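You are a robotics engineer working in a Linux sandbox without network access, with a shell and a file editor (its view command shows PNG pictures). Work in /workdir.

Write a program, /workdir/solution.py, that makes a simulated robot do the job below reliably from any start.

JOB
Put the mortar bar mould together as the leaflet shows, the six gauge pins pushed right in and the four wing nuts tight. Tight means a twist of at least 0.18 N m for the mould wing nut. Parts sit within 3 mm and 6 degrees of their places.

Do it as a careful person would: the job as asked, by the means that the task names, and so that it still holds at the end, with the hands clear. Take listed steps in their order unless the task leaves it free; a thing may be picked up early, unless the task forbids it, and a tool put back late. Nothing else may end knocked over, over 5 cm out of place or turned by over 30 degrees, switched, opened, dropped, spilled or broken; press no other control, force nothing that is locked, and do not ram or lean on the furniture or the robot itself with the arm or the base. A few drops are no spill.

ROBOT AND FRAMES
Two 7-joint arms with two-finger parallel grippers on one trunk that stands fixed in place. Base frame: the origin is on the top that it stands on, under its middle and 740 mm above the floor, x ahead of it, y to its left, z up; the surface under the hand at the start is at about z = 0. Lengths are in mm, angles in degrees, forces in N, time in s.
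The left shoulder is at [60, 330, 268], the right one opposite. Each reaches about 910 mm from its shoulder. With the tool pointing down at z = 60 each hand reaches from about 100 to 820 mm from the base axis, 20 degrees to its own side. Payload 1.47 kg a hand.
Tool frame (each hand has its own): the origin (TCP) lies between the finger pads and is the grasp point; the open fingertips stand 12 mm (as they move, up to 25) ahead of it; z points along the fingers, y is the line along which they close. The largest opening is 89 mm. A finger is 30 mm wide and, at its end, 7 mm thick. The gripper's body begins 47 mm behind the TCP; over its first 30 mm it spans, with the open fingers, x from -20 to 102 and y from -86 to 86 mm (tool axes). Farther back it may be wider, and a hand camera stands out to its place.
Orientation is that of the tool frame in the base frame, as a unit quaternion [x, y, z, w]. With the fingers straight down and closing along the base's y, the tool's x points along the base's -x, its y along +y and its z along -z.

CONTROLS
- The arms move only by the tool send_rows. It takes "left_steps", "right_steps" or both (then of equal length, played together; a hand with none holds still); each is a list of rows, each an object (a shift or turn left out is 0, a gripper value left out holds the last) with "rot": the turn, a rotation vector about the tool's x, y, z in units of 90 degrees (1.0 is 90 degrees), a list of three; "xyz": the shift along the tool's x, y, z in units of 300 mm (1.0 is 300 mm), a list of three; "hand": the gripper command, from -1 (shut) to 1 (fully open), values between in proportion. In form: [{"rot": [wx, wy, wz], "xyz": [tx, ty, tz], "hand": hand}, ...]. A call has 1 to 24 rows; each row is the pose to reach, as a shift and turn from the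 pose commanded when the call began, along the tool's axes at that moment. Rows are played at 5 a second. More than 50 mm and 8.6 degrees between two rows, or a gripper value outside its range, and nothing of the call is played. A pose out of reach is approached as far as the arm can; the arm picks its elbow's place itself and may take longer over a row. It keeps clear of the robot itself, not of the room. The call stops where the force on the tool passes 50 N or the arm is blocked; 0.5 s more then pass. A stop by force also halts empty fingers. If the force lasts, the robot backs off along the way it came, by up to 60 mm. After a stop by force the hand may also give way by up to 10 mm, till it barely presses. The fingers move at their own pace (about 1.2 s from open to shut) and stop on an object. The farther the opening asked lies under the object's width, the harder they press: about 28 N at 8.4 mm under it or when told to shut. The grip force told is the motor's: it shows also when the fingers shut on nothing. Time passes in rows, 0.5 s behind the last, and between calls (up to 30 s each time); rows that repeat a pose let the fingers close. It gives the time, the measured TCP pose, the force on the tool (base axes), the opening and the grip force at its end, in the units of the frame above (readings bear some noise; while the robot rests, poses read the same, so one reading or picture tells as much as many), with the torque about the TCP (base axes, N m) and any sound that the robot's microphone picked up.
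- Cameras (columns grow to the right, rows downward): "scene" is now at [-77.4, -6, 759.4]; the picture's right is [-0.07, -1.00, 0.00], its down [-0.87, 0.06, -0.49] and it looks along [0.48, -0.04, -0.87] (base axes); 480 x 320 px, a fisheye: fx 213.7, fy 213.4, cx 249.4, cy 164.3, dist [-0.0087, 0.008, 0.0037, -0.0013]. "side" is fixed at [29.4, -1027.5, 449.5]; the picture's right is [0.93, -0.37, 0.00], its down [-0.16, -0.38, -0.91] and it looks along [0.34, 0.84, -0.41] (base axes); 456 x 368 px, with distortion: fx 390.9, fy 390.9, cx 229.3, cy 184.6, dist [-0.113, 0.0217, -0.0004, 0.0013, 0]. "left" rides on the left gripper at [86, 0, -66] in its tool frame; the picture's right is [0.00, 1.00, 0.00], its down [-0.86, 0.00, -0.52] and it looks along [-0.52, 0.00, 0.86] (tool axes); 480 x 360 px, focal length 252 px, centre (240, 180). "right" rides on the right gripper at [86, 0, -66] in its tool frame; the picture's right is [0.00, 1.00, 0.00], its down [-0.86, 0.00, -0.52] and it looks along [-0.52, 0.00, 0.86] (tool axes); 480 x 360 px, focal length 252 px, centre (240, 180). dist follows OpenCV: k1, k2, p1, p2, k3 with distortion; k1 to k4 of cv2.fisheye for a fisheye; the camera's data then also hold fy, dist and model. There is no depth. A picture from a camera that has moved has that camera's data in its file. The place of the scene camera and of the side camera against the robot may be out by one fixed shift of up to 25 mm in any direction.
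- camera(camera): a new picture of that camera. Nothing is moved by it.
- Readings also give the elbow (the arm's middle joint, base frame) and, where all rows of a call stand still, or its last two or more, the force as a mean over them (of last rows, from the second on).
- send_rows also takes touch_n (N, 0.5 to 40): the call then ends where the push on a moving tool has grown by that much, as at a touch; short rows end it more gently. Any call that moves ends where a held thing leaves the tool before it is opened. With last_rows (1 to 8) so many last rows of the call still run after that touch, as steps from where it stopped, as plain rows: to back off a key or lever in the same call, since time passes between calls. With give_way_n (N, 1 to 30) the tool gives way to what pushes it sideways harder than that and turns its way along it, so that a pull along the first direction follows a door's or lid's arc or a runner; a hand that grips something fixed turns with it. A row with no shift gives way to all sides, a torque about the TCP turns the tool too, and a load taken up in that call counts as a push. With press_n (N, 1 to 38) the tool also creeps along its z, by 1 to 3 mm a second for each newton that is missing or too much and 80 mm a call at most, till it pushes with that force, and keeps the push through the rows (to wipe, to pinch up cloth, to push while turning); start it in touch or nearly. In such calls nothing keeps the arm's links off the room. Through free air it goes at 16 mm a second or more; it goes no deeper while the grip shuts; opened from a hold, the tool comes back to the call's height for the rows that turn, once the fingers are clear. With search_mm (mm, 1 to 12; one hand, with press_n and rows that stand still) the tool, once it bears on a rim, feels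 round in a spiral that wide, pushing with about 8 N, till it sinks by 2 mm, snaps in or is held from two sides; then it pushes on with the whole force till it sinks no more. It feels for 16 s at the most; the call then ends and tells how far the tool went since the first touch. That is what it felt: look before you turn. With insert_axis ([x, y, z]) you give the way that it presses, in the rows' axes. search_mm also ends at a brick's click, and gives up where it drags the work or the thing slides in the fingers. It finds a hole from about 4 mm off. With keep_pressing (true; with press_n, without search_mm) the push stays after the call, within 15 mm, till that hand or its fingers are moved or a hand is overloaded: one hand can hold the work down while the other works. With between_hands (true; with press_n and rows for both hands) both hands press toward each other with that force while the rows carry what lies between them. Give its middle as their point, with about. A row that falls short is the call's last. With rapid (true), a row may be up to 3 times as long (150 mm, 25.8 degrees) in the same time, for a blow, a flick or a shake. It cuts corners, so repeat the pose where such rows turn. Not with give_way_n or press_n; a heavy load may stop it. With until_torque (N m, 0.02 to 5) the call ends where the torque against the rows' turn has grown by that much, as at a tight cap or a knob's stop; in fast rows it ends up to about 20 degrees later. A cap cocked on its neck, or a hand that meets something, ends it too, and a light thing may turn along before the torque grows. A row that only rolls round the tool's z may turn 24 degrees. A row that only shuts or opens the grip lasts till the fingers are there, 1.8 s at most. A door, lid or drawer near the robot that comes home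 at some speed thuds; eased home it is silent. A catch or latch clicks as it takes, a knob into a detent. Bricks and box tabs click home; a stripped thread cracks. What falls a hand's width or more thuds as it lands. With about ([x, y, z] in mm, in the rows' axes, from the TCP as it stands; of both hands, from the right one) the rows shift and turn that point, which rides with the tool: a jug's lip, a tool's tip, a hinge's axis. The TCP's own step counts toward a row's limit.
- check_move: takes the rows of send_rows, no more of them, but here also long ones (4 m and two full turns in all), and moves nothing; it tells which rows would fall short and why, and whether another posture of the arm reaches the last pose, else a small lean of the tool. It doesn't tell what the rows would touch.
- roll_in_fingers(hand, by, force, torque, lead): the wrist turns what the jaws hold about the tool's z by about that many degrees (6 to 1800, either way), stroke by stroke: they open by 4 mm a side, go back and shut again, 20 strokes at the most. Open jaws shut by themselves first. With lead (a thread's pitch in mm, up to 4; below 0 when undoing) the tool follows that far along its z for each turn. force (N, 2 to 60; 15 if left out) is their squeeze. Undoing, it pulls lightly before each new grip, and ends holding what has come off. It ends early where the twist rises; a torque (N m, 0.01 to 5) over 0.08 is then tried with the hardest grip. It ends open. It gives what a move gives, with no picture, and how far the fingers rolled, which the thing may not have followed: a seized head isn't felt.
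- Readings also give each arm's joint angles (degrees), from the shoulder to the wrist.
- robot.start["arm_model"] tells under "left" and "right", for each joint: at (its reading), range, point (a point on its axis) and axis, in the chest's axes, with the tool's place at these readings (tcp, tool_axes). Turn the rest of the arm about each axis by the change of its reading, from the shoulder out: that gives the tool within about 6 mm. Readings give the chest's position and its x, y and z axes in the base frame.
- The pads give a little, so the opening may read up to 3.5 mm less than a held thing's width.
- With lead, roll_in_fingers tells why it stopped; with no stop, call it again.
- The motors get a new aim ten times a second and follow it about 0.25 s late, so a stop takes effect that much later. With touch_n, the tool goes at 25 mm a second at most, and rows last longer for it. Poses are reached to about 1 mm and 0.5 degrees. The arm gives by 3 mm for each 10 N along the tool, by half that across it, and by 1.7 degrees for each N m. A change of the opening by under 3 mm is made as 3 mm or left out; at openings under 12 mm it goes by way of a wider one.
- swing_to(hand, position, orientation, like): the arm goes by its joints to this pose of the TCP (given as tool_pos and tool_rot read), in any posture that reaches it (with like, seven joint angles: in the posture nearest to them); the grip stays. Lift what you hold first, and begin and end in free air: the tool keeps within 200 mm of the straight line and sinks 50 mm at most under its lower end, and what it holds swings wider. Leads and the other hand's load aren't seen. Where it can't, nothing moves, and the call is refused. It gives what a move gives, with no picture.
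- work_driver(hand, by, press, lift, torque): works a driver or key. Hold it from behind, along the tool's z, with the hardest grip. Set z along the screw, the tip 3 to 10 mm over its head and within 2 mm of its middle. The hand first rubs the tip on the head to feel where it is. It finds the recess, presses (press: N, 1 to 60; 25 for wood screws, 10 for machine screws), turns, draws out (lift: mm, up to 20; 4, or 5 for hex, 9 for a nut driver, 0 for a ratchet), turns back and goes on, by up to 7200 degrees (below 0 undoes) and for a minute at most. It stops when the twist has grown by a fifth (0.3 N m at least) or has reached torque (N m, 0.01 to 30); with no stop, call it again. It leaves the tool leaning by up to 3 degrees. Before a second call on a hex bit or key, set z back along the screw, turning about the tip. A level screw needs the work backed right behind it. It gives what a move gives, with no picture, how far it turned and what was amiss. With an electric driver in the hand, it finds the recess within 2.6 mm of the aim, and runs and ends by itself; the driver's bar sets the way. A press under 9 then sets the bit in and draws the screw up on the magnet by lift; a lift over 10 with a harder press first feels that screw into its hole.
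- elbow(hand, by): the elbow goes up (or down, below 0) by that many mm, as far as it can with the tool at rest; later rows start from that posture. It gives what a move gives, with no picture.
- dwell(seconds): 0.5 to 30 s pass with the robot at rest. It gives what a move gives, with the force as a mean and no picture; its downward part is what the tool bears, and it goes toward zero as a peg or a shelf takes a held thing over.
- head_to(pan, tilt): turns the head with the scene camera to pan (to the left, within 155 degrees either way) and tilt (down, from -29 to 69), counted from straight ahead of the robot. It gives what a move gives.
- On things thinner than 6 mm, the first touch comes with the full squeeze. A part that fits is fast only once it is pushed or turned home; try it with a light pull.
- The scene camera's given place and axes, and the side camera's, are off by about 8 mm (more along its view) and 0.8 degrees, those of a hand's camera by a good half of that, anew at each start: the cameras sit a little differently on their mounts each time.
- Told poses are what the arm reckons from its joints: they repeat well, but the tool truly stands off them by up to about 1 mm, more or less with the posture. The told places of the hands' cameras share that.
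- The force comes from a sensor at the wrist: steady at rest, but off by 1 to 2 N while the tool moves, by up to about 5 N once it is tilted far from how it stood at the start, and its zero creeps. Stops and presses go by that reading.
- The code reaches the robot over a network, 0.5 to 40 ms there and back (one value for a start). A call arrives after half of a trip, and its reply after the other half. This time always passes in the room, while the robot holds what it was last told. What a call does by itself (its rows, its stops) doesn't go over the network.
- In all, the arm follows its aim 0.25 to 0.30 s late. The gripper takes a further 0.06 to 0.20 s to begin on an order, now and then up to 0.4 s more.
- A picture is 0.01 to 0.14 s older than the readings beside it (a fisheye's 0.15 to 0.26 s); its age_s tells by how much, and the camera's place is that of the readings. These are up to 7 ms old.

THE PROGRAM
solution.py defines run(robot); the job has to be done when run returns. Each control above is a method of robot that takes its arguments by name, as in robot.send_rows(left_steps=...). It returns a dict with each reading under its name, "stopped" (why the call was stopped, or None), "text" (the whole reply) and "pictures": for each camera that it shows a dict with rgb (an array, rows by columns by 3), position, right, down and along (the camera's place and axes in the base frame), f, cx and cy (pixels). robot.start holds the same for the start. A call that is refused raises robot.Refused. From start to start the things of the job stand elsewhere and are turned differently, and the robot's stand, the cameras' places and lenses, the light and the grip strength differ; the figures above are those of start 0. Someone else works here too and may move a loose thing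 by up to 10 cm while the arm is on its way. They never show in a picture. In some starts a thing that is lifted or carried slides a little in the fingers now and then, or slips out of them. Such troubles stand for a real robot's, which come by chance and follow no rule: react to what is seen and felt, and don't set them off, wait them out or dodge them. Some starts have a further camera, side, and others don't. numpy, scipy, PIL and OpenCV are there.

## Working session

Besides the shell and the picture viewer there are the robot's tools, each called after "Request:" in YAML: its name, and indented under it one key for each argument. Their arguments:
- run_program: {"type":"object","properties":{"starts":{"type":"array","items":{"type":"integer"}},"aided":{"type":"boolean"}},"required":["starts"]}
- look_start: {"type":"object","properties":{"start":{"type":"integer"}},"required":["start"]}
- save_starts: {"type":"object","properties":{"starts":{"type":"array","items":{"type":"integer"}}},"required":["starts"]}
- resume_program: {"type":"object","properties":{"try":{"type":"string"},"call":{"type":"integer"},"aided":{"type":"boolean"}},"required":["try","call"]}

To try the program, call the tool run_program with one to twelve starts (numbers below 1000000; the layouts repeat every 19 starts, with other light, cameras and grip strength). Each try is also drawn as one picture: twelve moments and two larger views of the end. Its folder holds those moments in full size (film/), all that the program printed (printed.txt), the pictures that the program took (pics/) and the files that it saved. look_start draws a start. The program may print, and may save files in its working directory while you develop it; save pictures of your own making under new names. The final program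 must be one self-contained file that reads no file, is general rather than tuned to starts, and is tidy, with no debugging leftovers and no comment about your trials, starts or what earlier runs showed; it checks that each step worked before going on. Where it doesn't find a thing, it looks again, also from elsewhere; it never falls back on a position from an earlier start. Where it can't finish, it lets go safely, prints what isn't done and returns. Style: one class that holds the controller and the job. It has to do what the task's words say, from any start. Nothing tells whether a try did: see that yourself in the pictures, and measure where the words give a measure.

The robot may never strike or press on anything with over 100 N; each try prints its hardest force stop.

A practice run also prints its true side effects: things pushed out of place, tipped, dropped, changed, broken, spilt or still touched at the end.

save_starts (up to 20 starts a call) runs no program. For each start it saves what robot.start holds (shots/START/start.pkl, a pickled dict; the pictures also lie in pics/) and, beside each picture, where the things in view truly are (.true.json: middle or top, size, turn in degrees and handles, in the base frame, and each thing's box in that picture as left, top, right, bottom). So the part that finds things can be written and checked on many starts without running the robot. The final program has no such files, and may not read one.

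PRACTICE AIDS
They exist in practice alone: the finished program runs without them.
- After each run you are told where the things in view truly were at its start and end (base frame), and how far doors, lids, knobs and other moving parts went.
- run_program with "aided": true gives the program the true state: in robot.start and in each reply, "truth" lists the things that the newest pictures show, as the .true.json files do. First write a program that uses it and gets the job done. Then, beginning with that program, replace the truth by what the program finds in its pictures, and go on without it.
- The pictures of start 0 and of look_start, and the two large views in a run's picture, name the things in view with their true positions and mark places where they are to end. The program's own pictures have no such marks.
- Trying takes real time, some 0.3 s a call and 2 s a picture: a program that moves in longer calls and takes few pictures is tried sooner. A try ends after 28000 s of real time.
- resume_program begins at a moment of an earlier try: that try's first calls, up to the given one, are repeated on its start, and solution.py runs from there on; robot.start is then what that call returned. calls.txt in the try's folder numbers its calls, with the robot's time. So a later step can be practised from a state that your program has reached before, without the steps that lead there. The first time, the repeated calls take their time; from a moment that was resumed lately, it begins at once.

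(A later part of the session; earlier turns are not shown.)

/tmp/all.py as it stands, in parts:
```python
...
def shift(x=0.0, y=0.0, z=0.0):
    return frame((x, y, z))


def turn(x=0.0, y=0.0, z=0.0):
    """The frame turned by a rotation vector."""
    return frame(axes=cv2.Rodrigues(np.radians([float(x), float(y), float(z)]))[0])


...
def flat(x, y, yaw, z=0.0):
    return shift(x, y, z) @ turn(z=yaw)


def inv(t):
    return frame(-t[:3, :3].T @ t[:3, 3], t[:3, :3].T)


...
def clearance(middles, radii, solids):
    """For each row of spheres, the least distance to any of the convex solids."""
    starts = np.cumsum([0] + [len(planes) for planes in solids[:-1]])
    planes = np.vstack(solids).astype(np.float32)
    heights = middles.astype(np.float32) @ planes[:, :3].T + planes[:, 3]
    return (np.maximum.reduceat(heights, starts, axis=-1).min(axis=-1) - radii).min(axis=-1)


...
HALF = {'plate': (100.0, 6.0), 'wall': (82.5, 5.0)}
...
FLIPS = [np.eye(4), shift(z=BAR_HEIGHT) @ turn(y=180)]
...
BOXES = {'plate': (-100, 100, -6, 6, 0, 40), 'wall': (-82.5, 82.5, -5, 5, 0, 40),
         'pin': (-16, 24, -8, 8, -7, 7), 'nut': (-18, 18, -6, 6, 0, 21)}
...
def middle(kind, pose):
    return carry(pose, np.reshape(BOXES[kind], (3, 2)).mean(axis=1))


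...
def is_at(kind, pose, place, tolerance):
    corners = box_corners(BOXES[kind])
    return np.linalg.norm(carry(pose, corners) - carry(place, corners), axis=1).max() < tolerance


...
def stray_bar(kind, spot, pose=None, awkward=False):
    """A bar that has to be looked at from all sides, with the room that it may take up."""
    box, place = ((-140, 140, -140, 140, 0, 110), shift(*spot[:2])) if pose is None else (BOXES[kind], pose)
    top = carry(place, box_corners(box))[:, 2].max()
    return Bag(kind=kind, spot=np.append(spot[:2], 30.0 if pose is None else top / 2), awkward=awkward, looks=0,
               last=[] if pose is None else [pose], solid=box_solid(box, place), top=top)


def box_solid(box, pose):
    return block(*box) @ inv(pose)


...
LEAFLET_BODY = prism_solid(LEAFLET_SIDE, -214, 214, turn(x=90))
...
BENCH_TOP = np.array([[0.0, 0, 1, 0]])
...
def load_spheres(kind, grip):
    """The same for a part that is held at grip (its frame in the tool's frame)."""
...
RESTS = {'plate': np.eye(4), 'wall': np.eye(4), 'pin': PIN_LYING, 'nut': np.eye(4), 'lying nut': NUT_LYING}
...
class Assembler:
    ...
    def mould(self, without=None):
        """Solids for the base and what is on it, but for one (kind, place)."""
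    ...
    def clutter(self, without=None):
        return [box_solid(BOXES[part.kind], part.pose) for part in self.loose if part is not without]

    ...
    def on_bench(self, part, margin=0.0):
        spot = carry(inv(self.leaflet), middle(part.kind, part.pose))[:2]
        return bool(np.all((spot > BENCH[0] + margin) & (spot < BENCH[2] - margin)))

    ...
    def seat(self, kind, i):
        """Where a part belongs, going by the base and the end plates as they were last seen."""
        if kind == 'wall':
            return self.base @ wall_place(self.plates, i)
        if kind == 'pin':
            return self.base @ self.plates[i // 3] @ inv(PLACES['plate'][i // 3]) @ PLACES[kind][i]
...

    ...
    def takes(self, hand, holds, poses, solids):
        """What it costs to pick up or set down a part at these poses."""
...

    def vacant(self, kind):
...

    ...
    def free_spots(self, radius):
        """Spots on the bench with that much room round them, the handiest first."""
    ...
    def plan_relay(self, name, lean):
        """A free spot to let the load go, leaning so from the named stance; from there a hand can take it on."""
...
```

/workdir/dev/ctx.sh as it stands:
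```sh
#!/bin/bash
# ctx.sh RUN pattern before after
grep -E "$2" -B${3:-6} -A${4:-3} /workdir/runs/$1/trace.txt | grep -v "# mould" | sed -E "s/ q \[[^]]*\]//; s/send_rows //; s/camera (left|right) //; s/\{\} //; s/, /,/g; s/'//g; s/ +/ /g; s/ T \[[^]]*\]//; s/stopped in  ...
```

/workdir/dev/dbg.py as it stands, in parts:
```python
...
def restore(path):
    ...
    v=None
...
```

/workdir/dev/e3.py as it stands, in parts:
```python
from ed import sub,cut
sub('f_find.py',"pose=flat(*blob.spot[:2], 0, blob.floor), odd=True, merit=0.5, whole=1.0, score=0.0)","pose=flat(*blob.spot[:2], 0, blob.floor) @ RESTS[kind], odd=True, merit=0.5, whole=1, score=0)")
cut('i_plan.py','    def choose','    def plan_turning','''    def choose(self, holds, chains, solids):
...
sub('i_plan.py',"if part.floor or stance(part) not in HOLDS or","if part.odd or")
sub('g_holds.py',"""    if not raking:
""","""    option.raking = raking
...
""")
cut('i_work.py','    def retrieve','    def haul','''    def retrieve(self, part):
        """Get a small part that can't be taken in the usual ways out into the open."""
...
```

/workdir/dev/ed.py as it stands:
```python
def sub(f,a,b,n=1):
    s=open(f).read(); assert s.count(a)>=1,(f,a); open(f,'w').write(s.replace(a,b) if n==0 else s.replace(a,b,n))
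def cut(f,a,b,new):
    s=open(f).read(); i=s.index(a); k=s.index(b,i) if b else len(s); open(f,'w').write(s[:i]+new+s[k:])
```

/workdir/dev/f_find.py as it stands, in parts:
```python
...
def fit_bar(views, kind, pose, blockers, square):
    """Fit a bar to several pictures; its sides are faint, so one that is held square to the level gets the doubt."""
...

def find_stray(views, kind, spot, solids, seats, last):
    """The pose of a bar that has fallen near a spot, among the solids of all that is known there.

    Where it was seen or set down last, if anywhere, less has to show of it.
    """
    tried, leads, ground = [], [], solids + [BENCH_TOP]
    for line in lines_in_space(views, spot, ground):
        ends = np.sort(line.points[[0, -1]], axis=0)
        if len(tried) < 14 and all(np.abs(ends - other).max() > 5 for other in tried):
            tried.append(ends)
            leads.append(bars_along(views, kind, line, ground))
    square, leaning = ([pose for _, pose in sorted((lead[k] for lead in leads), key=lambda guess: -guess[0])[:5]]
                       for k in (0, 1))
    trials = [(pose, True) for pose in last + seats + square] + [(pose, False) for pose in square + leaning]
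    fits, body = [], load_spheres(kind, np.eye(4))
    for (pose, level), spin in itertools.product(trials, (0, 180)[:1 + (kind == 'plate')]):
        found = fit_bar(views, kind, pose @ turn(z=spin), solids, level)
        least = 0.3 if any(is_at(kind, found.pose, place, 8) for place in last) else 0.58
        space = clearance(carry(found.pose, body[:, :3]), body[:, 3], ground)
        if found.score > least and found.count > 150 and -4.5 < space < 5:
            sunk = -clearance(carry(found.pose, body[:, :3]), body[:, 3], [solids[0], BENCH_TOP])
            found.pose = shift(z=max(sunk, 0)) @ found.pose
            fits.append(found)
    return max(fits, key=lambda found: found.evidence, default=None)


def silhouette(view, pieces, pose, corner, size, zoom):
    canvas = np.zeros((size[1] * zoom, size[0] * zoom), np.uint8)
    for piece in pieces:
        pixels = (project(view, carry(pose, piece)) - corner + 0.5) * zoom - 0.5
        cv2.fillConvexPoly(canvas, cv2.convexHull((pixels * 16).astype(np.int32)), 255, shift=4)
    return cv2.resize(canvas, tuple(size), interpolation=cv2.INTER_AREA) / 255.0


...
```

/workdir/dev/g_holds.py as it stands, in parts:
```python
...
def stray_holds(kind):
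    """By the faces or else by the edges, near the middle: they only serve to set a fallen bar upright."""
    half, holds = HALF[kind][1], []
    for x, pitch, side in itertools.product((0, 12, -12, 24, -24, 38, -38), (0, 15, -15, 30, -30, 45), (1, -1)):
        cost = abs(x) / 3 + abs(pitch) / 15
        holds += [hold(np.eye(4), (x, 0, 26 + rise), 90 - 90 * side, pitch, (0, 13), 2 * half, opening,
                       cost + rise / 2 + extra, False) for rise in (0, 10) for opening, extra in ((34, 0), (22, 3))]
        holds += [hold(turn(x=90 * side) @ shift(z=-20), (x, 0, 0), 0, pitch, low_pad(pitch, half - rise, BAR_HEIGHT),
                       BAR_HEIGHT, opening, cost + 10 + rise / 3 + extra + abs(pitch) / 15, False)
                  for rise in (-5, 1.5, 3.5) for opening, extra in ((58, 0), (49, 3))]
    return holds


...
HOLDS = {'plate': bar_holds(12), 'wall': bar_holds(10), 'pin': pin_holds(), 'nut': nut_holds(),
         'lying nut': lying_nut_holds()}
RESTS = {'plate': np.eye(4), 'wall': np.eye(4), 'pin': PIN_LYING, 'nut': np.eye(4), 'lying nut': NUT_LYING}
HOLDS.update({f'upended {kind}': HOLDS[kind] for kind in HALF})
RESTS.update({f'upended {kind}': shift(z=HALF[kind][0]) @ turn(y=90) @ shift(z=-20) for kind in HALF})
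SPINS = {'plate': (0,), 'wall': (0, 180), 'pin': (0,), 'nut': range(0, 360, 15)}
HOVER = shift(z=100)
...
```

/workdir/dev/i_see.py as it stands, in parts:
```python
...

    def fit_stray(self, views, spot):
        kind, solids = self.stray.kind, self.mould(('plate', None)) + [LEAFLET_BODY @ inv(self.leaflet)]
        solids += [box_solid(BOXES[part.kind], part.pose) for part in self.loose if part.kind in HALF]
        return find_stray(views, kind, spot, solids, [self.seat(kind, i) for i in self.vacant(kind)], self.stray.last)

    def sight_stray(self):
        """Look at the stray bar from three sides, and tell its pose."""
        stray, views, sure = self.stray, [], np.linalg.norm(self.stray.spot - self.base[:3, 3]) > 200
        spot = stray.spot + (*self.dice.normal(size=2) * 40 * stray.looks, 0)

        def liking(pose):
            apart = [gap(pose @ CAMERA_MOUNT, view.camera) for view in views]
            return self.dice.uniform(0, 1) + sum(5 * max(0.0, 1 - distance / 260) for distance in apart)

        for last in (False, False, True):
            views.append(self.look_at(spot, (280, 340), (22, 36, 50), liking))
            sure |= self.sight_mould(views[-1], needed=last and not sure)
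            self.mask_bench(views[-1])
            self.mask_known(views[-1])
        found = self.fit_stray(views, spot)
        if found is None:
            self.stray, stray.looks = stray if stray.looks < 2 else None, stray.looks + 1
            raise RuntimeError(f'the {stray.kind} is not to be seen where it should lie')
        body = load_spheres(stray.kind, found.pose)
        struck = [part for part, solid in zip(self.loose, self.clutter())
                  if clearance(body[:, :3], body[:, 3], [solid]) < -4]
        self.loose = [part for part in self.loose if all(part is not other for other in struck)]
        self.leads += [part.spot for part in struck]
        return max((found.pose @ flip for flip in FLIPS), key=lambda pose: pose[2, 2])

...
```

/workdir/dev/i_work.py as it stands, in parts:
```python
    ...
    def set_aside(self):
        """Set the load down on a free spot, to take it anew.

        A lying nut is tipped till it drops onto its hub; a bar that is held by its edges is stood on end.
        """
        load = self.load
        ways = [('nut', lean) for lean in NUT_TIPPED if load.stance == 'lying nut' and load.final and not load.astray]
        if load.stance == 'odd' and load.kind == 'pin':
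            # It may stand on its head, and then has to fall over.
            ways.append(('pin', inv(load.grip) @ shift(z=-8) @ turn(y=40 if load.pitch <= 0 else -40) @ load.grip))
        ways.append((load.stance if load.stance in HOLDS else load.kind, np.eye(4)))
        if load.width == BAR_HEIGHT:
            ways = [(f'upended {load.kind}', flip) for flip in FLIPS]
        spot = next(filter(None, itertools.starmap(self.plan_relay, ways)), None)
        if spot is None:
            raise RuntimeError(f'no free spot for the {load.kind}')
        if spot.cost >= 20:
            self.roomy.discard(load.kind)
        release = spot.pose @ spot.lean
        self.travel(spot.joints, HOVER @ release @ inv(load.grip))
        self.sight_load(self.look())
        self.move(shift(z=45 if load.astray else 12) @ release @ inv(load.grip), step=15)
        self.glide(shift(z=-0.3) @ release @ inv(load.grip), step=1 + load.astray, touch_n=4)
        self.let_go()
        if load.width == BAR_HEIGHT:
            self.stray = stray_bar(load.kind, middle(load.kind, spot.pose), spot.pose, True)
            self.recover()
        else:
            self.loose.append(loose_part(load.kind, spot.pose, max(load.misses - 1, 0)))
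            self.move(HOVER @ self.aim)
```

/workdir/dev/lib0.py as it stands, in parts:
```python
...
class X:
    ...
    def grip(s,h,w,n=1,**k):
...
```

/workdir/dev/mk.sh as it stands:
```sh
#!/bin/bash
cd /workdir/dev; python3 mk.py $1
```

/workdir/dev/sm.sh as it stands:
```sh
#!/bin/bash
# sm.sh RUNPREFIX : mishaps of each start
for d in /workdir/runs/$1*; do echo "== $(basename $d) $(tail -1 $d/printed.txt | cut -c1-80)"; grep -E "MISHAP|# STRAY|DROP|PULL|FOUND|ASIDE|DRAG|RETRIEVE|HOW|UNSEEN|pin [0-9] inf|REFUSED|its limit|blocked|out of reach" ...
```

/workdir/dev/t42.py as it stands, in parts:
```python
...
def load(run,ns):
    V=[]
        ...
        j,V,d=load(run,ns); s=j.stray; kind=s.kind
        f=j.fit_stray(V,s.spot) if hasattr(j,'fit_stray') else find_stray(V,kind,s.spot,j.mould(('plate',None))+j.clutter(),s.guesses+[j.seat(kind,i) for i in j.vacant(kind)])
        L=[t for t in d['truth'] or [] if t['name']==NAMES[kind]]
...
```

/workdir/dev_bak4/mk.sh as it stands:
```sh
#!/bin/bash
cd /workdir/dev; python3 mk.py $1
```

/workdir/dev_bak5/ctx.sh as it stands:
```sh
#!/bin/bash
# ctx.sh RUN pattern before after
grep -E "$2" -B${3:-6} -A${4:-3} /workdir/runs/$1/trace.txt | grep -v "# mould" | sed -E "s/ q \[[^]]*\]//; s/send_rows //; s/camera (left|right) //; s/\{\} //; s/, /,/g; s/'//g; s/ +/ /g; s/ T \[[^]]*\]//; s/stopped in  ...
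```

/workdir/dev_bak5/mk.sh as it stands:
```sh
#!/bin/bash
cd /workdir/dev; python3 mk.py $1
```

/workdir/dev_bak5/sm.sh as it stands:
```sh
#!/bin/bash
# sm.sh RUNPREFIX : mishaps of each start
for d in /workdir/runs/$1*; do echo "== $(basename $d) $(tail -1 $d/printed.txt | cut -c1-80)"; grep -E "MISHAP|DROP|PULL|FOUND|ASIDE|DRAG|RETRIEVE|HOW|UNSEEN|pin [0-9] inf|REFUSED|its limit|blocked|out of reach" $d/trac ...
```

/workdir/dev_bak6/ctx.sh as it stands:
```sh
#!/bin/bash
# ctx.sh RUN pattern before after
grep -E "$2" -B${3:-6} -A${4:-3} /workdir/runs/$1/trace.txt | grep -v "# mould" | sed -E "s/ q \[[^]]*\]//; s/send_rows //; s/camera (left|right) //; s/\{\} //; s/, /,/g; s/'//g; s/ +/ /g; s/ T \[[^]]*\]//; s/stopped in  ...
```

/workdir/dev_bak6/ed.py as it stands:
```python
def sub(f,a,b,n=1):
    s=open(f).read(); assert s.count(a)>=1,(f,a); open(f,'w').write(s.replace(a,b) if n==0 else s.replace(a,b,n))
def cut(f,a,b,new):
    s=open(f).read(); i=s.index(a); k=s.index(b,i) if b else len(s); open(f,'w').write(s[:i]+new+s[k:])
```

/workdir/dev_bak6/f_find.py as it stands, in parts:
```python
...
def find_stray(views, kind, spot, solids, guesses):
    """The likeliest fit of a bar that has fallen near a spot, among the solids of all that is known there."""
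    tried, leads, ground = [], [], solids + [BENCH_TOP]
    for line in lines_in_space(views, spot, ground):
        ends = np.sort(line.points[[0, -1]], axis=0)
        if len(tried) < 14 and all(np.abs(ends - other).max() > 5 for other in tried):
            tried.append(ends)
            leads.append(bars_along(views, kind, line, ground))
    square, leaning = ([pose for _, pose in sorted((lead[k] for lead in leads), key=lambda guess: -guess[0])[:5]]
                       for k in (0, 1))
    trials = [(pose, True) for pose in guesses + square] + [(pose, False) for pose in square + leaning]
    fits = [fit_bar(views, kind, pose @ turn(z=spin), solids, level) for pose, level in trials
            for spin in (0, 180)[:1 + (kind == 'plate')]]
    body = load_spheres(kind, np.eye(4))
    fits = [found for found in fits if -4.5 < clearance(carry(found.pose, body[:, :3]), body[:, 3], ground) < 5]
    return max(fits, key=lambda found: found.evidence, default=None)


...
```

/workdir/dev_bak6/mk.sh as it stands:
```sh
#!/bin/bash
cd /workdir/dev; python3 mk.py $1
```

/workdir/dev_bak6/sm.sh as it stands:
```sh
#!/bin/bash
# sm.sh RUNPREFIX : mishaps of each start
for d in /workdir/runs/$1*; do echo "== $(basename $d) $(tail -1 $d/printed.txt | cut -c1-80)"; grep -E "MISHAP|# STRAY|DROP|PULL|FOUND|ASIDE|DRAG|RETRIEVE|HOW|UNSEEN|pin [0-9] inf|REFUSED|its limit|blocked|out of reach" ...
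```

Request:
run_program:
  starts: [69,81,70,71,72,73,74,75]
  aided: true

```text
start 69: the program ran to its end; ended at 1143 s after 594 calls; force stops 0; side effects: none; picture: runs/051_start69/film.png
truly, at the start (base frame, mm): mould base middle [322.0, 200.0, 33.0], turned 117.0 degrees; end plate middle [343.0, 422.0, 20.0], turned -138.0 degrees; gauge pin middle [535.0, 326.0, 7.0], turned 48.0 degrees; gauge pin middle [601.0, 430.0, 7.0], turned 127.0 degrees; gauge pin middle [643.0, 341.0, 7.0], turned 126.0 degrees; mould wall middle [494.0, 454.0, 20.0], turned -98.0 degrees; mould wall middle [510.0, 248.0, 20.0], turned 127.0 degrees; end plate middle [180.0, 51.0, 20.0], turned 44.0 degrees; mould wall middle [-61.0, 171.0, 20.0], turned 162.0 degrees; mould wall middle [82.0, -130.0, 20.0], turned 131.0 degrees; mould wing nut middle [526.0, 154.0, 11.0], turned -128.0 degrees; mould wing nut middle [728.0, 197.0, 6.0], turned -157.0 degrees; mould wing nut middle [388.0, 34.0, 6.0], turned -127.0 degrees; mould wing nut middle [333.0, -27.0, 6.0], turned -71.0 degrees; mould leaflet middle [522.0, -70.0, 133.0], turned -137.0 degrees
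truly, at the end (base frame, mm): mould base middle [312.0, 174.0, 33.0], turned 130.0 degrees; end plate middle [257.0, 240.0, 32.0], turned -50.0 degrees; gauge pin middle [535.0, 326.0, 7.0], turned 48.0 degrees; gauge pin middle [601.0, 430.0, 7.0], turned 127.0 degrees; gauge pin middle [643.0, 341.0, 7.0], turned 126.0 degrees; mould wall middle [370.0, 223.0, 32.0], turned -50.0 degrees; mould wall middle [255.0, 126.0, 32.0], turned 130.0 degrees; end plate middle [368.0, 107.0, 32.0], turned 130.0 degrees; gauge pin middle [105.0, 54.0, 7.0], turned 119.0 degrees; gauge pin middle [159.0, -94.0, 7.0], turned 50.0 degrees; gauge pin middle [217.0, -71.0, 7.0], turned 100.0 degrees; mould wall middle [294.0, 157.0, 32.0], turned -50.0 degrees; mould wall middle [332.0, 189.0, 32.0], turned 130.0 degrees; mould wing nut middle [726.0, 281.0, 6.0], turned 74.0 degrees; mould wing nut middle [728.0, 197.0, 6.0], turned -157.0 degrees; mould wing nut middle [388.0, 34.0, 6.0], turned -127.0 degrees
Not done: 6 x pin not fitted, 4 x nut not fitted, walls and pins not checked, 4 x nut not tight

start 81: the program ran to its end; ended at 969 s after 485 calls; force stops 0; side effects: none; picture: runs/051_start81/film.png
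truly, at the start (base frame, mm): mould base middle [287.0, 239.0, 33.0], turned -161.0 degrees; end plate middle [572.0, 330.0, 20.0], turned 38.0 degrees; gauge pin middle [642.0, 391.0, 7.0], turned -132.0 degrees; gauge pin middle [719.0, 341.0, 7.0], turned 148.0 degrees; gauge pin middle [649.0, 214.0, 7.0], turned -150.0 degrees; mould wall middle [378.0, 489.0, 20.0], turned 140.0 degrees; mould wall middle [522.0, 547.0, 20.0], turned -120.0 degrees; end plate middle [401.0, 101.0, 20.0], turned -54.0 degrees; gauge pin middle [213.0, -57.0, 7.0], turned 39.0 degrees; mould wall middle [120.0, 136.0, 20.0], turned 121.0 degrees; mould wall middle [75.0, -167.0, 20.0], turned 164.0 degrees; mould wing nut middle [455.0, 71.0, 6.0], turned 54.0 degrees; mould wing nut middle [517.0, 205.0, 6.0], turned -70.0 degrees; mould wing nut middle [264.0, -72.0, 6.0], turned 178.0 degrees; mould leaflet middle [547.0, -52.0, 133.0], turned -135.0 degrees
truly, at the end (base frame, mm): mould base middle [318.0, 256.0, 33.0], turned -175.0 degrees; end plate middle [232.0, 248.0, 32.0], turned 5.0 degrees; gauge pin middle [642.0, 391.0, 7.0], turned -132.0 degrees; gauge pin middle [719.0, 341.0, 7.0], turned 148.0 degrees; gauge pin middle [649.0, 214.0, 7.0], turned -150.0 degrees; mould wall middle [315.0, 281.0, 32.0], turned 5.0 degrees; mould wall middle [325.0, 181.0, 32.0], turned 5.0 degrees; end plate middle [404.0, 263.0, 32.0], turned -175.0 degrees; gauge pin middle [213.0, -57.0, 7.0], turned 39.0 degrees; gauge pin middle [309.0, -181.0, 7.0], turned 81.0 degrees; mould wall middle [321.0, 231.0, 32.0], turned -175.0 degrees; mould wall middle [311.0, 331.0, 32.0], turned -175.0 degrees; mould wing nut middle [455.0, 71.0, 6.0], turned 54.0 degrees;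 mould wing nut middle [517.0, 205.0, 6.0], turned -70.0 degrees; mould wing nut middle [281.0, -23.0, 6.0], turned 131.0 degrees; mould wing nut middle [264.0, -72.0, 6.0], turned 178.0 degrees
Not done: 6 x pin not fitted, 4 x nut not fitted, walls and pins not checked, 4 x nut not tight

start 70: the program ran to its end; ended at 1009 s after 506 calls; force stops 0; side effects: none; picture: runs/051_start70/film.png
truly, at the start (base frame, mm): mould base middle [341.0, 1.0, 33.0], turned -95.0 degrees; end plate middle [236.0, 302.0, 20.0], turned 10.0 degrees; gauge pin middle [298.0, 283.0, 7.0], turned 128.0 degrees; gauge pin middle [409.0, 224.0, 7.0], turned -112.0 degrees; gauge pin middle [457.0, 263.0, 7.0], turned 111.0 degrees; mould wall middle [347.0, 400.0, 20.0], turned 51.0 degrees; mould wall middle [114.0, 175.0, 20.0], turned 76.0 degrees; end plate middle [385.0, -164.0, 20.0], turned 102.0 degrees; gauge pin middle [228.0, -199.0, 7.0], turned 170.0 degrees; gauge pin middle [382.0, -276.0, 7.0], turned 119.0 degrees; gauge pin middle [483.0, -299.0, 7.0], turned 124.0 degrees; mould wall middle [469.0, -390.0, 20.0], turned -157.0 degrees; mould wall middle [93.0, -146.0, 20.0], turned 151.0 degrees; mould wing nut middle [508.0, 182.0, 6.0], turned -41.0 degrees; mould wing nut middle [541.0, 311.0, 6.0], turned -150.0 degrees; mould wing nut middle [488.0, -73.0, 11.0], turned -104.0 degrees
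truly, at the end (base frame, mm): mould base middle [341.0, 1.0, 33.0], turned -95.0 degrees; end plate middle [333.0, -85.0, 32.0], turned 85.0 degrees; gauge pin middle [298.0, 283.0, 7.0], turned 128.0 degrees; gauge pin middle [409.0, 224.0, 7.0], turned -112.0 degrees; gauge pin middle [457.0, 263.0, 7.0], turned 111.0 degrees; mould wall middle [365.0, -2.0, 32.0], turned -95.0 degrees; mould wall middle [415.0, -5.0, 32.0], turned 85.0 degrees; end plate middle [349.0, 87.0, 32.0], turned -95.0 degrees; gauge pin middle [228.0, -199.0, 7.0], turned 170.0 degrees; gauge pin middle [382.0, -276.0, 7.0], turned 119.0 degrees; gauge pin middle [483.0, -299.0, 7.0], turned 124.0 degrees; mould wall middle [316.0, 4.0, 32.0], turned 85.0 degrees; mould wall middle [266.0, 9.0, 32.0], turned 85.0 degrees; mould wing nut middle [508.0, 182.0, 6.0], turned -41.0 degrees; mould wing nut middle [541.0, 311.0, 6.0], turned -150.0 degrees; mould wing nut middle [495.0, -76.0, 11.0], turned -101.0 degrees
Not done: 6 x pin not fitted, 4 x nut not fitted, walls and pins not checked, 4 x nut not tight

start 71: the program ran to its end; ended at 475 s after 243 calls; force stops 0; side effects: bar wall2 is still touched; picture: runs/051_start71/film.png
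truly, at the start (base frame, mm): mould base middle [337.0, -19.0, 33.0], turned -180.0 degrees; end plate middle [215.0, 230.0, 20.0], turned -112.0 degrees; gauge pin middle [293.0, 146.0, 7.0], turned -61.0 degrees; gauge pin middle [473.0, 194.0, 7.0], turned -53.0 degrees; gauge pin middle [592.0, 210.0, 7.0], turned 38.0 degrees; mould wall middle [541.0, 319.0, 20.0], turned -5.0 degrees; mould wall middle [176.0, 131.0, 20.0], turned -168.0 degrees; end plate middle [316.0, -232.0, 20.0], turned 90.0 degrees; gauge pin middle [293.0, -456.0, 7.0], turned 102.0 degrees; gauge pin middle [425.0, -404.0, 7.0], turned -36.0 degrees; gauge pin middle [443.0, -449.0, 7.0], turned 9.0 degrees; mould wall middle [333.0, -297.0, 20.0], turned -23.0 degrees; mould wall middle [188.0, -381.0, 20.0], turned 118.0 degrees; mould wing nut middle [511.0, -93.0, 6.0], turned -1.0 degrees; mould wing nut middle [475.0, 96.0, 6.0], turned -55.0 degrees; mould wing nut middle [513.0, -32.0, 6.0], turned -152.0 degrees
truly, at the end (base frame, mm): mould base middle [337.0, -19.0, 33.0], turned -180.0 degrees; end plate middle [423.0, -19.0, 32.0], turned -180.0 degrees; gauge pin middle [293.0, 146.0, 7.0], turned -61.0 degrees; gauge pin middle [473.0, 194.0, 7.0], turned -53.0 degrees; gauge pin middle [592.0, 210.0, 7.0], turned 38.0 degrees; mould wall middle [541.0, 319.0, 20.0], turned -5.0 degrees; mould wall middle [338.0, 56.0, 32.0], turned 180.0 degrees; end plate middle [251.0, -19.0, 32.0], turned 0.0 degrees; gauge pin middle [293.0, -456.0, 7.0], turned 102.0 degrees; gauge pin middle [425.0, -404.0, 7.0], turned -36.0 degrees; gauge pin middle [443.0, -449.0, 7.0], turned 9.0 degrees; mould wall middle [376.0, 275.0, 631.0], turned 64.0 degrees; mould wall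 middle [188.0, -381.0, 20.0], turned 118.0 degrees; mould wing nut middle [511.0, -93.0, 6.0], turned -1.0 degrees; mould wing nut middle [475.0, 96.0, 6.0], turned -55.0 degrees; mould wing nut middle [513.0, -32.0, 6.0], turned -152.0 degrees
Giving up: advance did not succeed
set_aside did not succeed
Not done: 3 x wall not fitted, 6 x pin not fitted, 4 x nut not fitted, walls and pins not checked, 4 x nut not tight

start 72: the program ran to its end; ended at 1060 s after 521 calls; force stops 0; side effects: none; picture: runs/051_start72/film.png
truly, at the start (base frame, mm): mould base middle [396.0, -195.0, 33.0], turned -46.0 degrees; end plate middle [184.0, -105.0, 20.0], turned -112.0 degrees; gauge pin middle [258.0, 209.0, 7.0], turned -29.0 degrees; gauge pin middle [310.0, -36.0, 7.0], turned -64.0 degrees; gauge pin middle [263.0, 16.0, 7.0], turned -45.0 degrees; mould wall middle [44.0, -170.0, 20.0], turned 170.0 degrees; mould wall middle [58.0, 59.0, 20.0], turned -47.0 degrees; end plate middle [573.0, -278.0, 20.0], turned 139.0 degrees; gauge pin middle [509.0, -418.0, 7.0], turned 49.0 degrees; gauge pin middle [620.0, -379.0, 7.0], turned 98.0 degrees; gauge pin middle [702.0, -318.0, 7.0], turned 39.0 degrees; mould wall middle [336.0, -479.0, 20.0], turned -51.0 degrees; mould wall middle [620.0, -470.0, 20.0], turned -143.0 degrees; mould wing nut middle [316.0, 52.0, 6.0], turned 154.0 degrees; mould wing nut middle [287.0, 145.0, 6.0], turned 49.0 degrees; mould wing nut middle [543.0, -101.0, 11.0], turned -64.0 degrees
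truly, at the end (base frame, mm): mould base middle [396.0, -195.0, 33.0], turned -46.0 degrees; end plate middle [336.0, -133.0, 32.0], turned -46.0 degrees; gauge pin middle [258.0, 209.0, 7.0], turned -29.0 degrees; gauge pin middle [310.0, -36.0, 7.0], turned -64.0 degrees; gauge pin middle [263.0, 16.0, 7.0], turned -45.0 degrees; mould wall middle [414.0, -177.0, 32.0], turned 134.0 degrees; mould wall middle [343.0, -248.0, 32.0], turned 134.0 degrees; end plate middle [457.0, -257.0, 32.0], turned 134.0 degrees; gauge pin middle [509.0, -418.0, 7.0], turned 49.0 degrees; gauge pin middle [620.0, -379.0, 7.0], turned 98.0 degrees; gauge pin middle [702.0, -318.0, 7.0], turned 39.0 degrees; mould wall middle [379.0, -213.0, 32.0], turned -46.0 degrees; mould wall middle [449.0, -142.0, 32.0], turned -46.0 degrees; mould wing nut middle [316.0, 52.0, 6.0], turned 154.0 degrees; mould wing nut middle [287.0, 145.0, 6.0], turned 49.0 degrees; mould wing nut middle [543.0, -101.0, 11.0], turned -64.0 degrees
Not done: 6 x pin not fitted, 4 x nut not fitted, walls and pins not checked, 4 x nut not tight

start 73: the program ran to its end; ended at 1362 s after 786 calls; force stops 0; side effects: none; picture: runs/051_start73/film.png
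truly, at the start (base frame, mm): mould base middle [379.0, -128.0, 33.0], turned 127.0 degrees; end plate middle [134.0, 104.0, 20.0], turned -136.0 degrees; gauge pin middle [290.0, 168.0, 7.0], turned -12.0 degrees; gauge pin middle [269.0, -8.0, 7.0], turned -74.0 degrees; gauge pin middle [261.0, 116.0, 7.0], turned -47.0 degrees; mould wall middle [169.0, -198.0, 20.0], turned 146.0 degrees; mould wall middle [77.0, 71.0, 20.0], turned 134.0 degrees; end plate middle [467.0, -314.0, 20.0], turned -13.0 degrees; gauge pin middle [576.0, -345.0, 7.0], turned -75.0 degrees; gauge pin middle [572.0, -408.0, 7.0], turned 135.0 degrees; gauge pin middle [676.0, -257.0, 7.0], turned 29.0 degrees; mould wall middle [469.0, -515.0, 20.0], turned -50.0 degrees; mould wall middle [680.0, -423.0, 20.0], turned -122.0 degrees; mould wing nut middle [320.0, 53.0, 11.0], turned -14.0 degrees; mould wing nut middle [403.0, 62.0, 11.0], turned -30.0 degrees; mould wing nut middle [578.0, -91.0, 6.0], turned -73.0 degrees
truly, at the end (base frame, mm): mould base middle [379.0, -128.0, 33.0], turned 127.0 degrees; end plate middle [327.0, -59.0, 32.0], turned -53.0 degrees; gauge pin middle [290.0, 168.0, 7.0], turned -12.0 degrees; gauge pin middle [269.0, -8.0, 7.0], turned -74.0 degrees; gauge pin middle [261.0, 116.0, 7.0], turned -47.0 degrees; mould wall middle [169.0, -198.0, 20.0], turned 146.0 degrees; mould wall middle [77.0, 71.0, 20.0], turned 134.0 degrees; end plate middle [433.0, -193.0, 85.0], turned 127.0 degrees; gauge pin middle [576.0, -345.0, 7.0], turned -75.0 degrees; gauge pin middle [572.0, -408.0, 7.0], turned 135.0 degrees; gauge pin middle [676.0, -257.0, 7.0], turned 29.0 degrees; mould wall middle [469.0, -515.0, 20.0], turned -50.0 degrees; mould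 wall middle [680.0, -423.0, 20.0], turned -122.0 degrees; mould wing nut middle [320.0, 53.0, 11.0], turned -14.0 degrees; mould wing nut middle [403.0, 62.0, 11.0], turned -30.0 degrees; mould wing nut middle [578.0, -91.0, 6.0], turned -73.0 degrees
Giving up: advance did not succeed
Not done: 1 x plate not fitted, 4 x wall not fitted, 6 x pin not fitted, 4 x nut not fitted, walls and pins not checked, 4 x nut not tight

start 74: the program ran to its end; ended at 1011 s after 504 calls; force stops 0; side effects: none; picture: runs/051_start74/film.png
truly, at the start (base frame, mm): mould base middle [338.0, -88.0, 33.0], turned 3.0 degrees; end plate middle [487.0, 334.0, 20.0], turned -165.0 degrees; gauge pin middle [406.0, 281.0, 7.0], turned -170.0 degrees; gauge pin middle [453.0, 183.0, 7.0], turned 154.0 degrees; gauge pin middle [599.0, 208.0, 7.0], turned -58.0 degrees; mould wall middle [296.0, 356.0, 20.0], turned -83.0 degrees; mould wall middle [168.0, 123.0, 20.0], turned -40.0 degrees; end plate middle [151.0, -124.0, 20.0], turned -157.0 degrees; gauge pin middle [367.0, -303.0, 7.0], turned 85.0 degrees; gauge pin middle [422.0, -348.0, 7.0], turned -100.0 degrees; gauge pin middle [516.0, -333.0, 7.0], turned -71.0 degrees; mould wall middle [214.0, -402.0, 20.0], turned -178.0 degrees; mould wall middle [416.0, -440.0, 20.0], turned -154.0 degrees; mould wing nut middle [363.0, 148.0, 6.0], turned -14.0 degrees; mould wing nut middle [475.0, 124.0, 6.0], turned 96.0 degrees; mould wing nut middle [408.0, -235.0, 11.0], turned -81.0 degrees
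truly, at the end (base frame, mm): mould base middle [338.0, -88.0, 33.0], turned 3.0 degrees; end plate middle [424.0, -83.0, 32.0], turned -177.0 degrees; gauge pin middle [406.0, 281.0, 7.0], turned -170.0 degrees; gauge pin middle [453.0, 183.0, 7.0], turned 154.0 degrees; mould wall middle [337.0, -62.0, 32.0], turned 3.0 degrees; mould wall middle [334.0, -12.0, 32.0], turned 3.0 degrees; end plate middle [252.0, -92.0, 32.0], turned 3.0 degrees; gauge pin middle [367.0, -303.0, 7.0], turned 85.0 degrees; gauge pin middle [422.0, -348.0, 7.0], turned -100.0 degrees; gauge pin middle [516.0, -333.0, 7.0], turned -71.0 degrees; mould wall middle [343.0, -163.0, 32.0], turned -177.0 degrees; mould wall middle [340.0, -112.0, 32.0], turned 3.0 degrees; mould wing nut middle [363.0, 148.0, 6.0], turned -14.0 degrees; mould wing nut middle [475.0, 124.0, 6.0], turned 96.0 degrees; mould wing nut middle [408.0, -235.0, 11.0], turned -81.0 degrees; mould wing nut middle [451.0, -275.0, 11.0], turned -89.0 degrees
Not done: 6 x pin not fitted, 4 x nut not fitted, walls and pins not checked, 4 x nut not tight

start 75: the program ran to its end; ended at 993 s after 493 calls; force stops 0; side effects: none; picture: runs/051_start75/film.png
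truly, at the start (base frame, mm): mould base middle [313.0, 29.0, 33.0], turned 98.0 degrees; end plate middle [368.0, 177.0, 20.0], turned -87.0 degrees; gauge pin middle [416.0, 335.0, 7.0], turned -168.0 degrees; gauge pin middle [415.0, 237.0, 7.0], turned -104.0 degrees; gauge pin middle [484.0, 341.0, 7.0], turned -61.0 degrees; mould wall middle [200.0, 278.0, 20.0], turned 42.0 degrees; mould wall middle [341.0, 304.0, 20.0], turned 81.0 degrees; end plate middle [380.0, -187.0, 20.0], turned 92.0 degrees; gauge pin middle [322.0, -273.0, 7.0], turned 168.0 degrees; gauge pin middle [380.0, -296.0, 7.0], turned 121.0 degrees; gauge pin middle [365.0, -134.0, 7.0], turned 80.0 degrees; mould wall middle [290.0, -449.0, 20.0], turned -50.0 degrees; mould wall middle [238.0, -244.0, 20.0], turned -82.0 degrees; mould wing nut middle [516.0, -14.0, 6.0], turned 93.0 degrees; mould wing nut middle [489.0, 276.0, 6.0], turned 144.0 degrees; mould wing nut middle [468.0, -107.0, 6.0], turned -174.0 degrees
truly, at the end (base frame, mm): mould base middle [313.0, 29.0, 33.0], turned 98.0 degrees; end plate middle [301.0, 114.0, 32.0], turned -82.0 degrees; gauge pin middle [416.0, 335.0, 7.0], turned -168.0 degrees; gauge pin middle [415.0, 237.0, 7.0], turned -104.0 degrees; gauge pin middle [484.0, 341.0, 7.0], turned -61.0 degrees; mould wall middle [288.0, 25.0, 32.0], turned -82.0 degrees; mould wall middle [338.0, 31.0, 32.0], turned 98.0 degrees; end plate middle [325.0, -57.0, 32.0], turned 98.0 degrees; gauge pin middle [322.0, -273.0, 7.0], turned 168.0 degrees; gauge pin middle [380.0, -296.0, 7.0], turned 121.0 degrees; gauge pin middle [365.0, -134.0, 7.0], turned 80.0 degrees; mould wall middle [388.0, 38.0, 32.0], turned 98.0 degrees; mould wall middle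 [239.0, 18.0, 32.0], turned -82.0 degrees; mould wing nut middle [516.0, -14.0, 6.0], turned 93.0 degrees; mould wing nut middle [489.0, 276.0, 6.0], turned 144.0 degrees; mould wing nut middle [468.0, -107.0, 6.0], turned -174.0 degrees
Not done: 6 x pin not fitted, 4 x nut not fitted, walls and pins not checked, 4 x nut not tight
```

```bash
cd /workdir/dev; N=14 W=170 ./sm.sh 051_start71; W=190 ./ctx.sh 051_start71 "MISHAP" 2 0 | sed -n 7,22p; N=16 W=150 ./sm.sh 051_start73
```

```text
== 051_start71 Not done: 3 x wall not fitted, 6 x pin not fitted, 4 x nut not fitted, walls and
1 DROP plate near [63 t=90.9]
1 MISHAP dropped) [deliver, lower_bar]
1 STRAY plate [77. 46. 32.] up [-0. -0. 1.] err[ 0.5 0.6 -0. ] yaw-0.2 tilt0 [77 t=110.8]
1 HOW right faces 0 34 [ 0. 0. 26.] 1.4 [77 t=110.8]
1 ASIDE plate True 1 [89 t=161.4]
1 DROP wall above [215 t=383.5]
1 MISHAP dropped) [deliver, lower_bar]
1 STRAY wall [ -1. 140. 6.] up [-0.01 1. 0. ] err[ 1. -0.4 1. ] yaw0.9 tilt90 [228 t=399.5]
1 HOW left edges 15 49 [ 0. 0. 20.] 18.0 [228 t=399.5]
1 ASIDE wall True 1 [241 t=449.2]
1 MISHAP no free spot for the wall) [set_aside, set_aside]
1 ASIDE wall True 2 [241 t=449.2]
1 MISHAP no free spot for the wall) [set_aside, set_aside]
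1 ASIDE wall True 3 [241 t=449.2]
 # MISHAP (dropped) [fit_next,deliver,lower_bar]
--
 # STEP rescue () False 449.2
 # ASIDE wall True 1 [241 t=449.2 real=653]
 # MISHAP (no free spot for the wall) [fit_next,deliver,set_aside,set_aside]
 # ASIDE wall True 2 [241 t=449.2 real=654]
 # MISHAP (no free spot for the wall) [fit_next,deliver,set_aside,set_aside]
 # ASIDE wall True 3 [241 t=449.2 real=655]
 # MISHAP (no free spot for the wall) [fit_next,deliver,set_aside,set_aside]
 # ASIDE wall True 4 [241 t=449.2 real=655]
 # MISHAP (no free spot for the wall) [fit_next,deliver,set_aside,set_aside]
 # ASIDE wall True 5 [241 t=449.2 real=656]
 # MISHAP (no free spot for the wall) [fit_next,deliver,set_aside,set_aside]
 # ASIDE wall True 6 [241 t=449.2 real=657]
 # MISHAP (no free spot for the wall) [fit_next,deliver,set_aside,set_aside]
 # ASIDE wall True 7 [241 t=449.2 real=657]
== 051_start73 Not done: 1 x plate not fitted, 4 x wall not fitted, 6 x pin not fitted, 4 x nut
1 DROP plate line [68 t=102.4]
1 MISHAP dropped) [deliver, lower_bar]
32 MISHAP the plate is not to be seen where it should lie) [rescue, sight_stray, sight_stray]
1 STRAY plate [-432. -489. 16.] up [-0.02 -0.77 0.64] err[597.9 14.6 -68.6] yaw-80.9 tilt0 [784 t=1351.7]
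1 HOW shove None [784 t=1351.7]
1 MISHAP the fallen plate cannot be got at) [rescue, tackle]
```

```bash
cd /workdir/dev; cat > /tmp/e.py <<'E'
from ed import sub,cut
cut('f_find.py',"def find_stray(","    tried, leads, ground",'''def find_strays(views, kind, spot, solids, guesses):
    """Fits of a bar that has fallen near a spot, among the solids of all that is known there."""
''')
cut('f_find.py',"    trials = [(pose, True) for pose in last","def silhouette(",'''    trials = [(pose, True) for pose in guesses + square] + [(pose, False) for pose in square + leaning]
    return [fit_bar(views, kind, pose @ turn(z=spin), solids, level) for pose, level in trials
            for spin in (0, 180)[:1 + (kind == 'plate')]]


''')
cut('i_see.py',"    def fit_stray(","    def sight_stray(",'''    def fit_stray(self, views, spot):
        """The best fit that rests on something and runs through nothing; less has to show where it was seen last."""
        kind, last, fits = self.stray.kind, self.stray.last, []
        solids = self.mould(('plate', None)) + [LEAFLET_BODY @ inv(self.leaflet)]
        solids += [box_solid(BOXES[part.kind], part.pose) for part in self.loose if part.kind in HALF]
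        for found in find_strays(views, kind, spot, solids, last + [self.seat(kind, i) for i in self.vacant(kind)]):
            body = load_spheres(kind, found.pose)
            floor, room, rest = (clearance(body[:, :3], body[:, 3], others + [BENCH_TOP])
                                 for others in (solids[:1], solids, solids + self.mould()))
            clear = found.score > (0.3 if any(is_at(kind, found.pose, pose, 8) for pose in last) else 0.58)
            found.kind, found.pose = kind, shift(z=max(-floor, 0)) @ found.pose
            if clear and found.count > 150 and room > -4.5 and rest < 5 and self.on_bench(found, 10):
                fits.append(found)
        return max(fits, key=lambda found: found.evidence, default=None)

''')
sub('t42.py',"f=j.fit_stray(V,s.spot) if hasattr(j,'fit_stray') else find_stray(V,kind,s.spot,j.mould(('plate',None))+j.clutter(),s.guesses+[j.seat(kind,i) for i in j.vacant(kind)])","f=j.fit_stray(V,s.spot)")
E
PYTHONPATH=. python3 /tmp/e.py; python3 t42.py 051_start73 0 1 2 3 4 32; cat > t45.py <<'E'
from dbg import *
p=sorted(glob.glob('/workdir/runs/051_start71/v*.pkl'))[-1]
j,v,d=restore(p); load=j.load; print(d['where'],j.hand,load.pitch,load.opening,load.grip.round(2))
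spots=j.free_spots(45); print(len(spots),spots[:40,:2].tolist()[::4])
solids=j.mould()+j.clutter()
for F in FLIPS:
    leaning=Bag(grip=load.grip@inv(F),opening=load.opening); out=[]
    for k,spot in enumerate(spots):
        poses=[flat(spot[0],spot[1],yaw)@RESTS['upended wall'] for yaw in range(0,360,20)]
        c=j.takes(j.hand,[leaning],poses,solids)[0][0]
        if np.isfinite(c).any(): out.append((k,spot[:2].tolist(),int(np.isfinite(c).sum())))
    print((poses[0]@inv(leaning.grip))[2].round(2),len(out),out[:8])
E
python3 t45.py
```

```text
0 0.91 n997 e1.3 z-0.9 [-85.  -4.  84.] [-0. -0.  1.] <<<
1 0.82 n1103 e1.9 z-1.8 [-85.  -3.  83.] [0. 0. 1.] <<<
2 0.88 n664 e2.2 z-2.2 [-83.  -4.  83.] [ 0. -0.  1.] <<<
3 0.90 n1064 e1.6 z-1.0 [-85.  -3.  84.] [ 0. -0.  1.] <<<
4 0.84 n1066 e1.2 z-0.8 [-84.  -5.  85.] [ 0. -0.  1.] <<<
32 start73 271 none
['rescue', 'tackle', 'free_bar'] left 15 49 [[  0.97   0.26   0.    -9.49]
 [ -0.     0.     1.   -19.9 ]
 [  0.26  -0.97   0.    21.55]
 [  0.     0.     0.     1.  ]]
120 [[160.0, 0.0], [160.0, 80.0], [320.0, -240.0], [360.0, -240.0], [200.0, 160.0], [160.0, -160.0], [160.0, 160.0], [320.0, -280.0], [120.0, 80.0], [360.0, 280.0]]
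[-0.97  0.   -0.26 78.93] 0 []
[ 0.97 -0.    0.26 86.07] 0 []
```

```bash
cd /workdir/dev; cat > /tmp/e.py <<'E'
from ed import sub,cut
sub('g_holds.py','''HOLDS.update({f'upended {kind}': HOLDS[kind] for kind in HALF})
RESTS.update({f'upended {kind}': shift(z=HALF[kind][0]) @ turn(y=90) @ shift(z=-20) for kind in HALF})
''','''HOLDS.update({f'{rest} {kind}': HOLDS[kind] for kind in HALF for rest in ('upended', 'flat')})
RESTS.update({f'upended {kind}': shift(z=HALF[kind][0]) @ turn(y=90) @ shift(z=-20) for kind in HALF})
RESTS.update({f'flat {kind}': shift(z=HALF[kind][1]) @ turn(x=90) @ shift(z=-20) for kind in HALF})
''')
sub('g_holds.py',"BAR_HEIGHT, opening, cost + 10 + rise / 3 + extra + abs(pitch) / 15, False)\n                  for rise in (-5, 1.5, 3.5) for opening, extra in ((58, 0), (49, 3))]",
"BAR_HEIGHT, opening, cost + 10 + rise / 3 + extra + abs(pitch) / 15, False)\n                  for rise in (-5, 1.5, 3.5) for opening, extra in ((58, 0), (49, 3)) if not 0 < pitch < 25]")
sub('g_holds.py','''    """By the faces or else by the edges, near the middle: they only serve to set a fallen bar upright."""
''','''    """By the faces or else by the edges, near the middle: they only serve to set a fallen bar upright.

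    At a small pitch toward the camera, that or the wrist would meet the bench when the bar is stood on end.
    """
''')
sub('i_work.py',"ways = [(f'upended {load.kind}', flip) for flip in FLIPS]","ways = [(f'{rest} {load.kind}', turn(z=spin)) for rest in ('upended', 'flat') for spin in (0, 180)]")
sub('i_work.py',"stray_bar(load.kind, middle(load.kind, spot.pose), spot.pose, True)","stray_bar(load.kind, middle(load.kind, release), release, True)")
sub('i_work.py',"a bar that is held by its edges is stood on end.","a bar that is held by its edges is stood on end if it can be.")
E
PYTHONPATH=. python3 /tmp/e.py; cat > t45.py <<'E'
from dbg import *
p=sorted(glob.glob('/workdir/runs/051_start71/v*.pkl'))[-1]
j,v,d=restore(p); load=j.load; g=load.grip; P=shift(load.pad[0],0,load.pad[1])
for pitch in (-45,-30,-15,-8,0,4,8,15,22,30,45):
    load.grip=P@turn(y=15-pitch)@inv(P)@g; t=time.time()
    print(pitch,[(lambda s:s and round(float(s.cost),1))(j.plan_relay(f'{r} wall',turn(z=sp))) for r in('upended','flat') for sp in (0,180)],round(time.time()-t))
E
python3 t45.py; for s in 69 81 70 72 74 75; do N=40 W=90 ./sm.sh 051_start$s | grep -vE "dropped|STRAY|ASIDE|==" | sed -E 's/ \[[0-9]+ t=.*//; s/^1 //' | tr '\n' ';' | cut -c1-600; echo; done
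```

```text
-45 [None, 9.2, None, None] 2
-30 [None, 9.3, None, None] 2
-15 [None, 9.5, None, None] 2
-8 [None, 9.6, 20.0, None] 12
0 [None, 10.3, 20.0, None] 11
4 [None, 10.0, 20.0, None] 13
8 [None, 9.6, 20.0, None] 14
15 [None, None, 20.0, None] 9
22 [8.9, None, 20.0, None] 13
30 [9.6, None, 20.0, None] 13
45 [9.4, None, 20.0, None] 12
PULL right 3 [-18. -55. 0.] [ -9. -24.] 15 0;FOUND [311.9 173.7] 129.8 err[ -0.1 -0.3 -33.1] yaw-0.2 tilt0;DROP plate over;HOW left faces -15 34 [-24. 0. 26.] 11.4;DROP wall over;HOW right edges 0 49 [-24. 0. 20.] 23.8;HOW left faces 30 34 [-0. 0. 26.] 3.5;MISHAP the wall is not where it was) [grasp, locate];DROP wall line;DRAG wall;DROP wall above;HOW left edges -15 58 [ 0. 0. 20.] 12.6;MISHAP something is in the way of the wall) [rescue, tackle, free_bar];HOW right edges 15 58 [-0. 0. 20.] 12.6;HOW left faces 30 34 [-0. 0. 26.] 3.2;MISHAP the wall slipped out of the fingers) [travel, check_l

PULL left 3 [58. 4. 0.] [32. 16.] -13 0;FOUND [318.9 255.7] 5.2 err[ 0.9 -0.3 -32.9] yaw0.2 tilt0;DROP plate above;HOW left faces 0 34 [ 0. 0. 26.] 1.1;DROP wall above;HOW right faces 0 34 [ 0. -0. 26.] 1.5;DROP wall over;HOW left edges 0 58 [ 0. 0. 20.] 12.9;HOW right faces 15 34 [ 0. -0. 26.] 1.8;DROP wall in;

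DROP plate near;HOW right faces 0 34 [ 0. 0. 26.] 0.7;DROP wall line;HOW left faces 0 34 [ 0. 0. 26.] 1.2;DROP wall near;HOW right faces -15 22 [-0. -0. 26.] 6.8;DROP wall above;HOW left edges 0 58 [ 0. 0. 20.] 14.0;MISHAP the wall was not caught) [rescue, tackle, free_bar];HOW right edges 0 58 [ 0. 0. 20.] 12.3;HOW left faces 15 34 [ 0. -0. 26.] 3.3;

DROP plate over;HOW right edges 15 58 [ 0. 0. 20.] 14.7;HOW right faces -15 34 [ 0. 0. 26.] 2.8;DROP wall near;HOW right edges 0 58 [ 0. 0. 20.] 9.9;HOW right faces -30 34 [-0. -0. 26.] 3.4;DROP wall above;HOW left edges 0 49 [ 0. 0. 20.] 13.5;HOW right faces -15 34 [ 0. 0. 26.] 3.7;DRAG wall;DROP wall in;

DROP plate near;HOW left edges 0 58 [ 0. 0. 20.] 12.4;HOW right faces 30 34 [-0. 0. 26.] 3.5;DROP wall over;HOW left faces 0 34 [ 0. -0. 26.] 1.8;DROP wall line;HOW left faces 0 34 [ 0. 0. 26.] 1.8;DROP wall above;HOW right faces 0 22 [ 0. -0. 26.] 6.0;

DROP plate above;HOW right faces 0 34 [ 0. 0. 26.] 1.3;MISHAP the wall slipped out of the fingers) [travel, check_load];DROP wall near;HOW left faces 0 34 [ 0. -0. 26.] 0.7;DROP wall near;HOW left edges -15 58 [-0. 0. 20.] 14.6;MISHAP the wall slipped out of the fingers) [rescue, tackle, free_bar, wiggle, play, check;HOW right edges 0 58 [ 0. 0. 20.] 12.6;HOW right faces -30 34 [ 0. 0. 26.] 3.1;DROP wall in;
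```

```bash
cd /workdir/dev; ./mk.sh rbar.py
```

```text
(no output)
```

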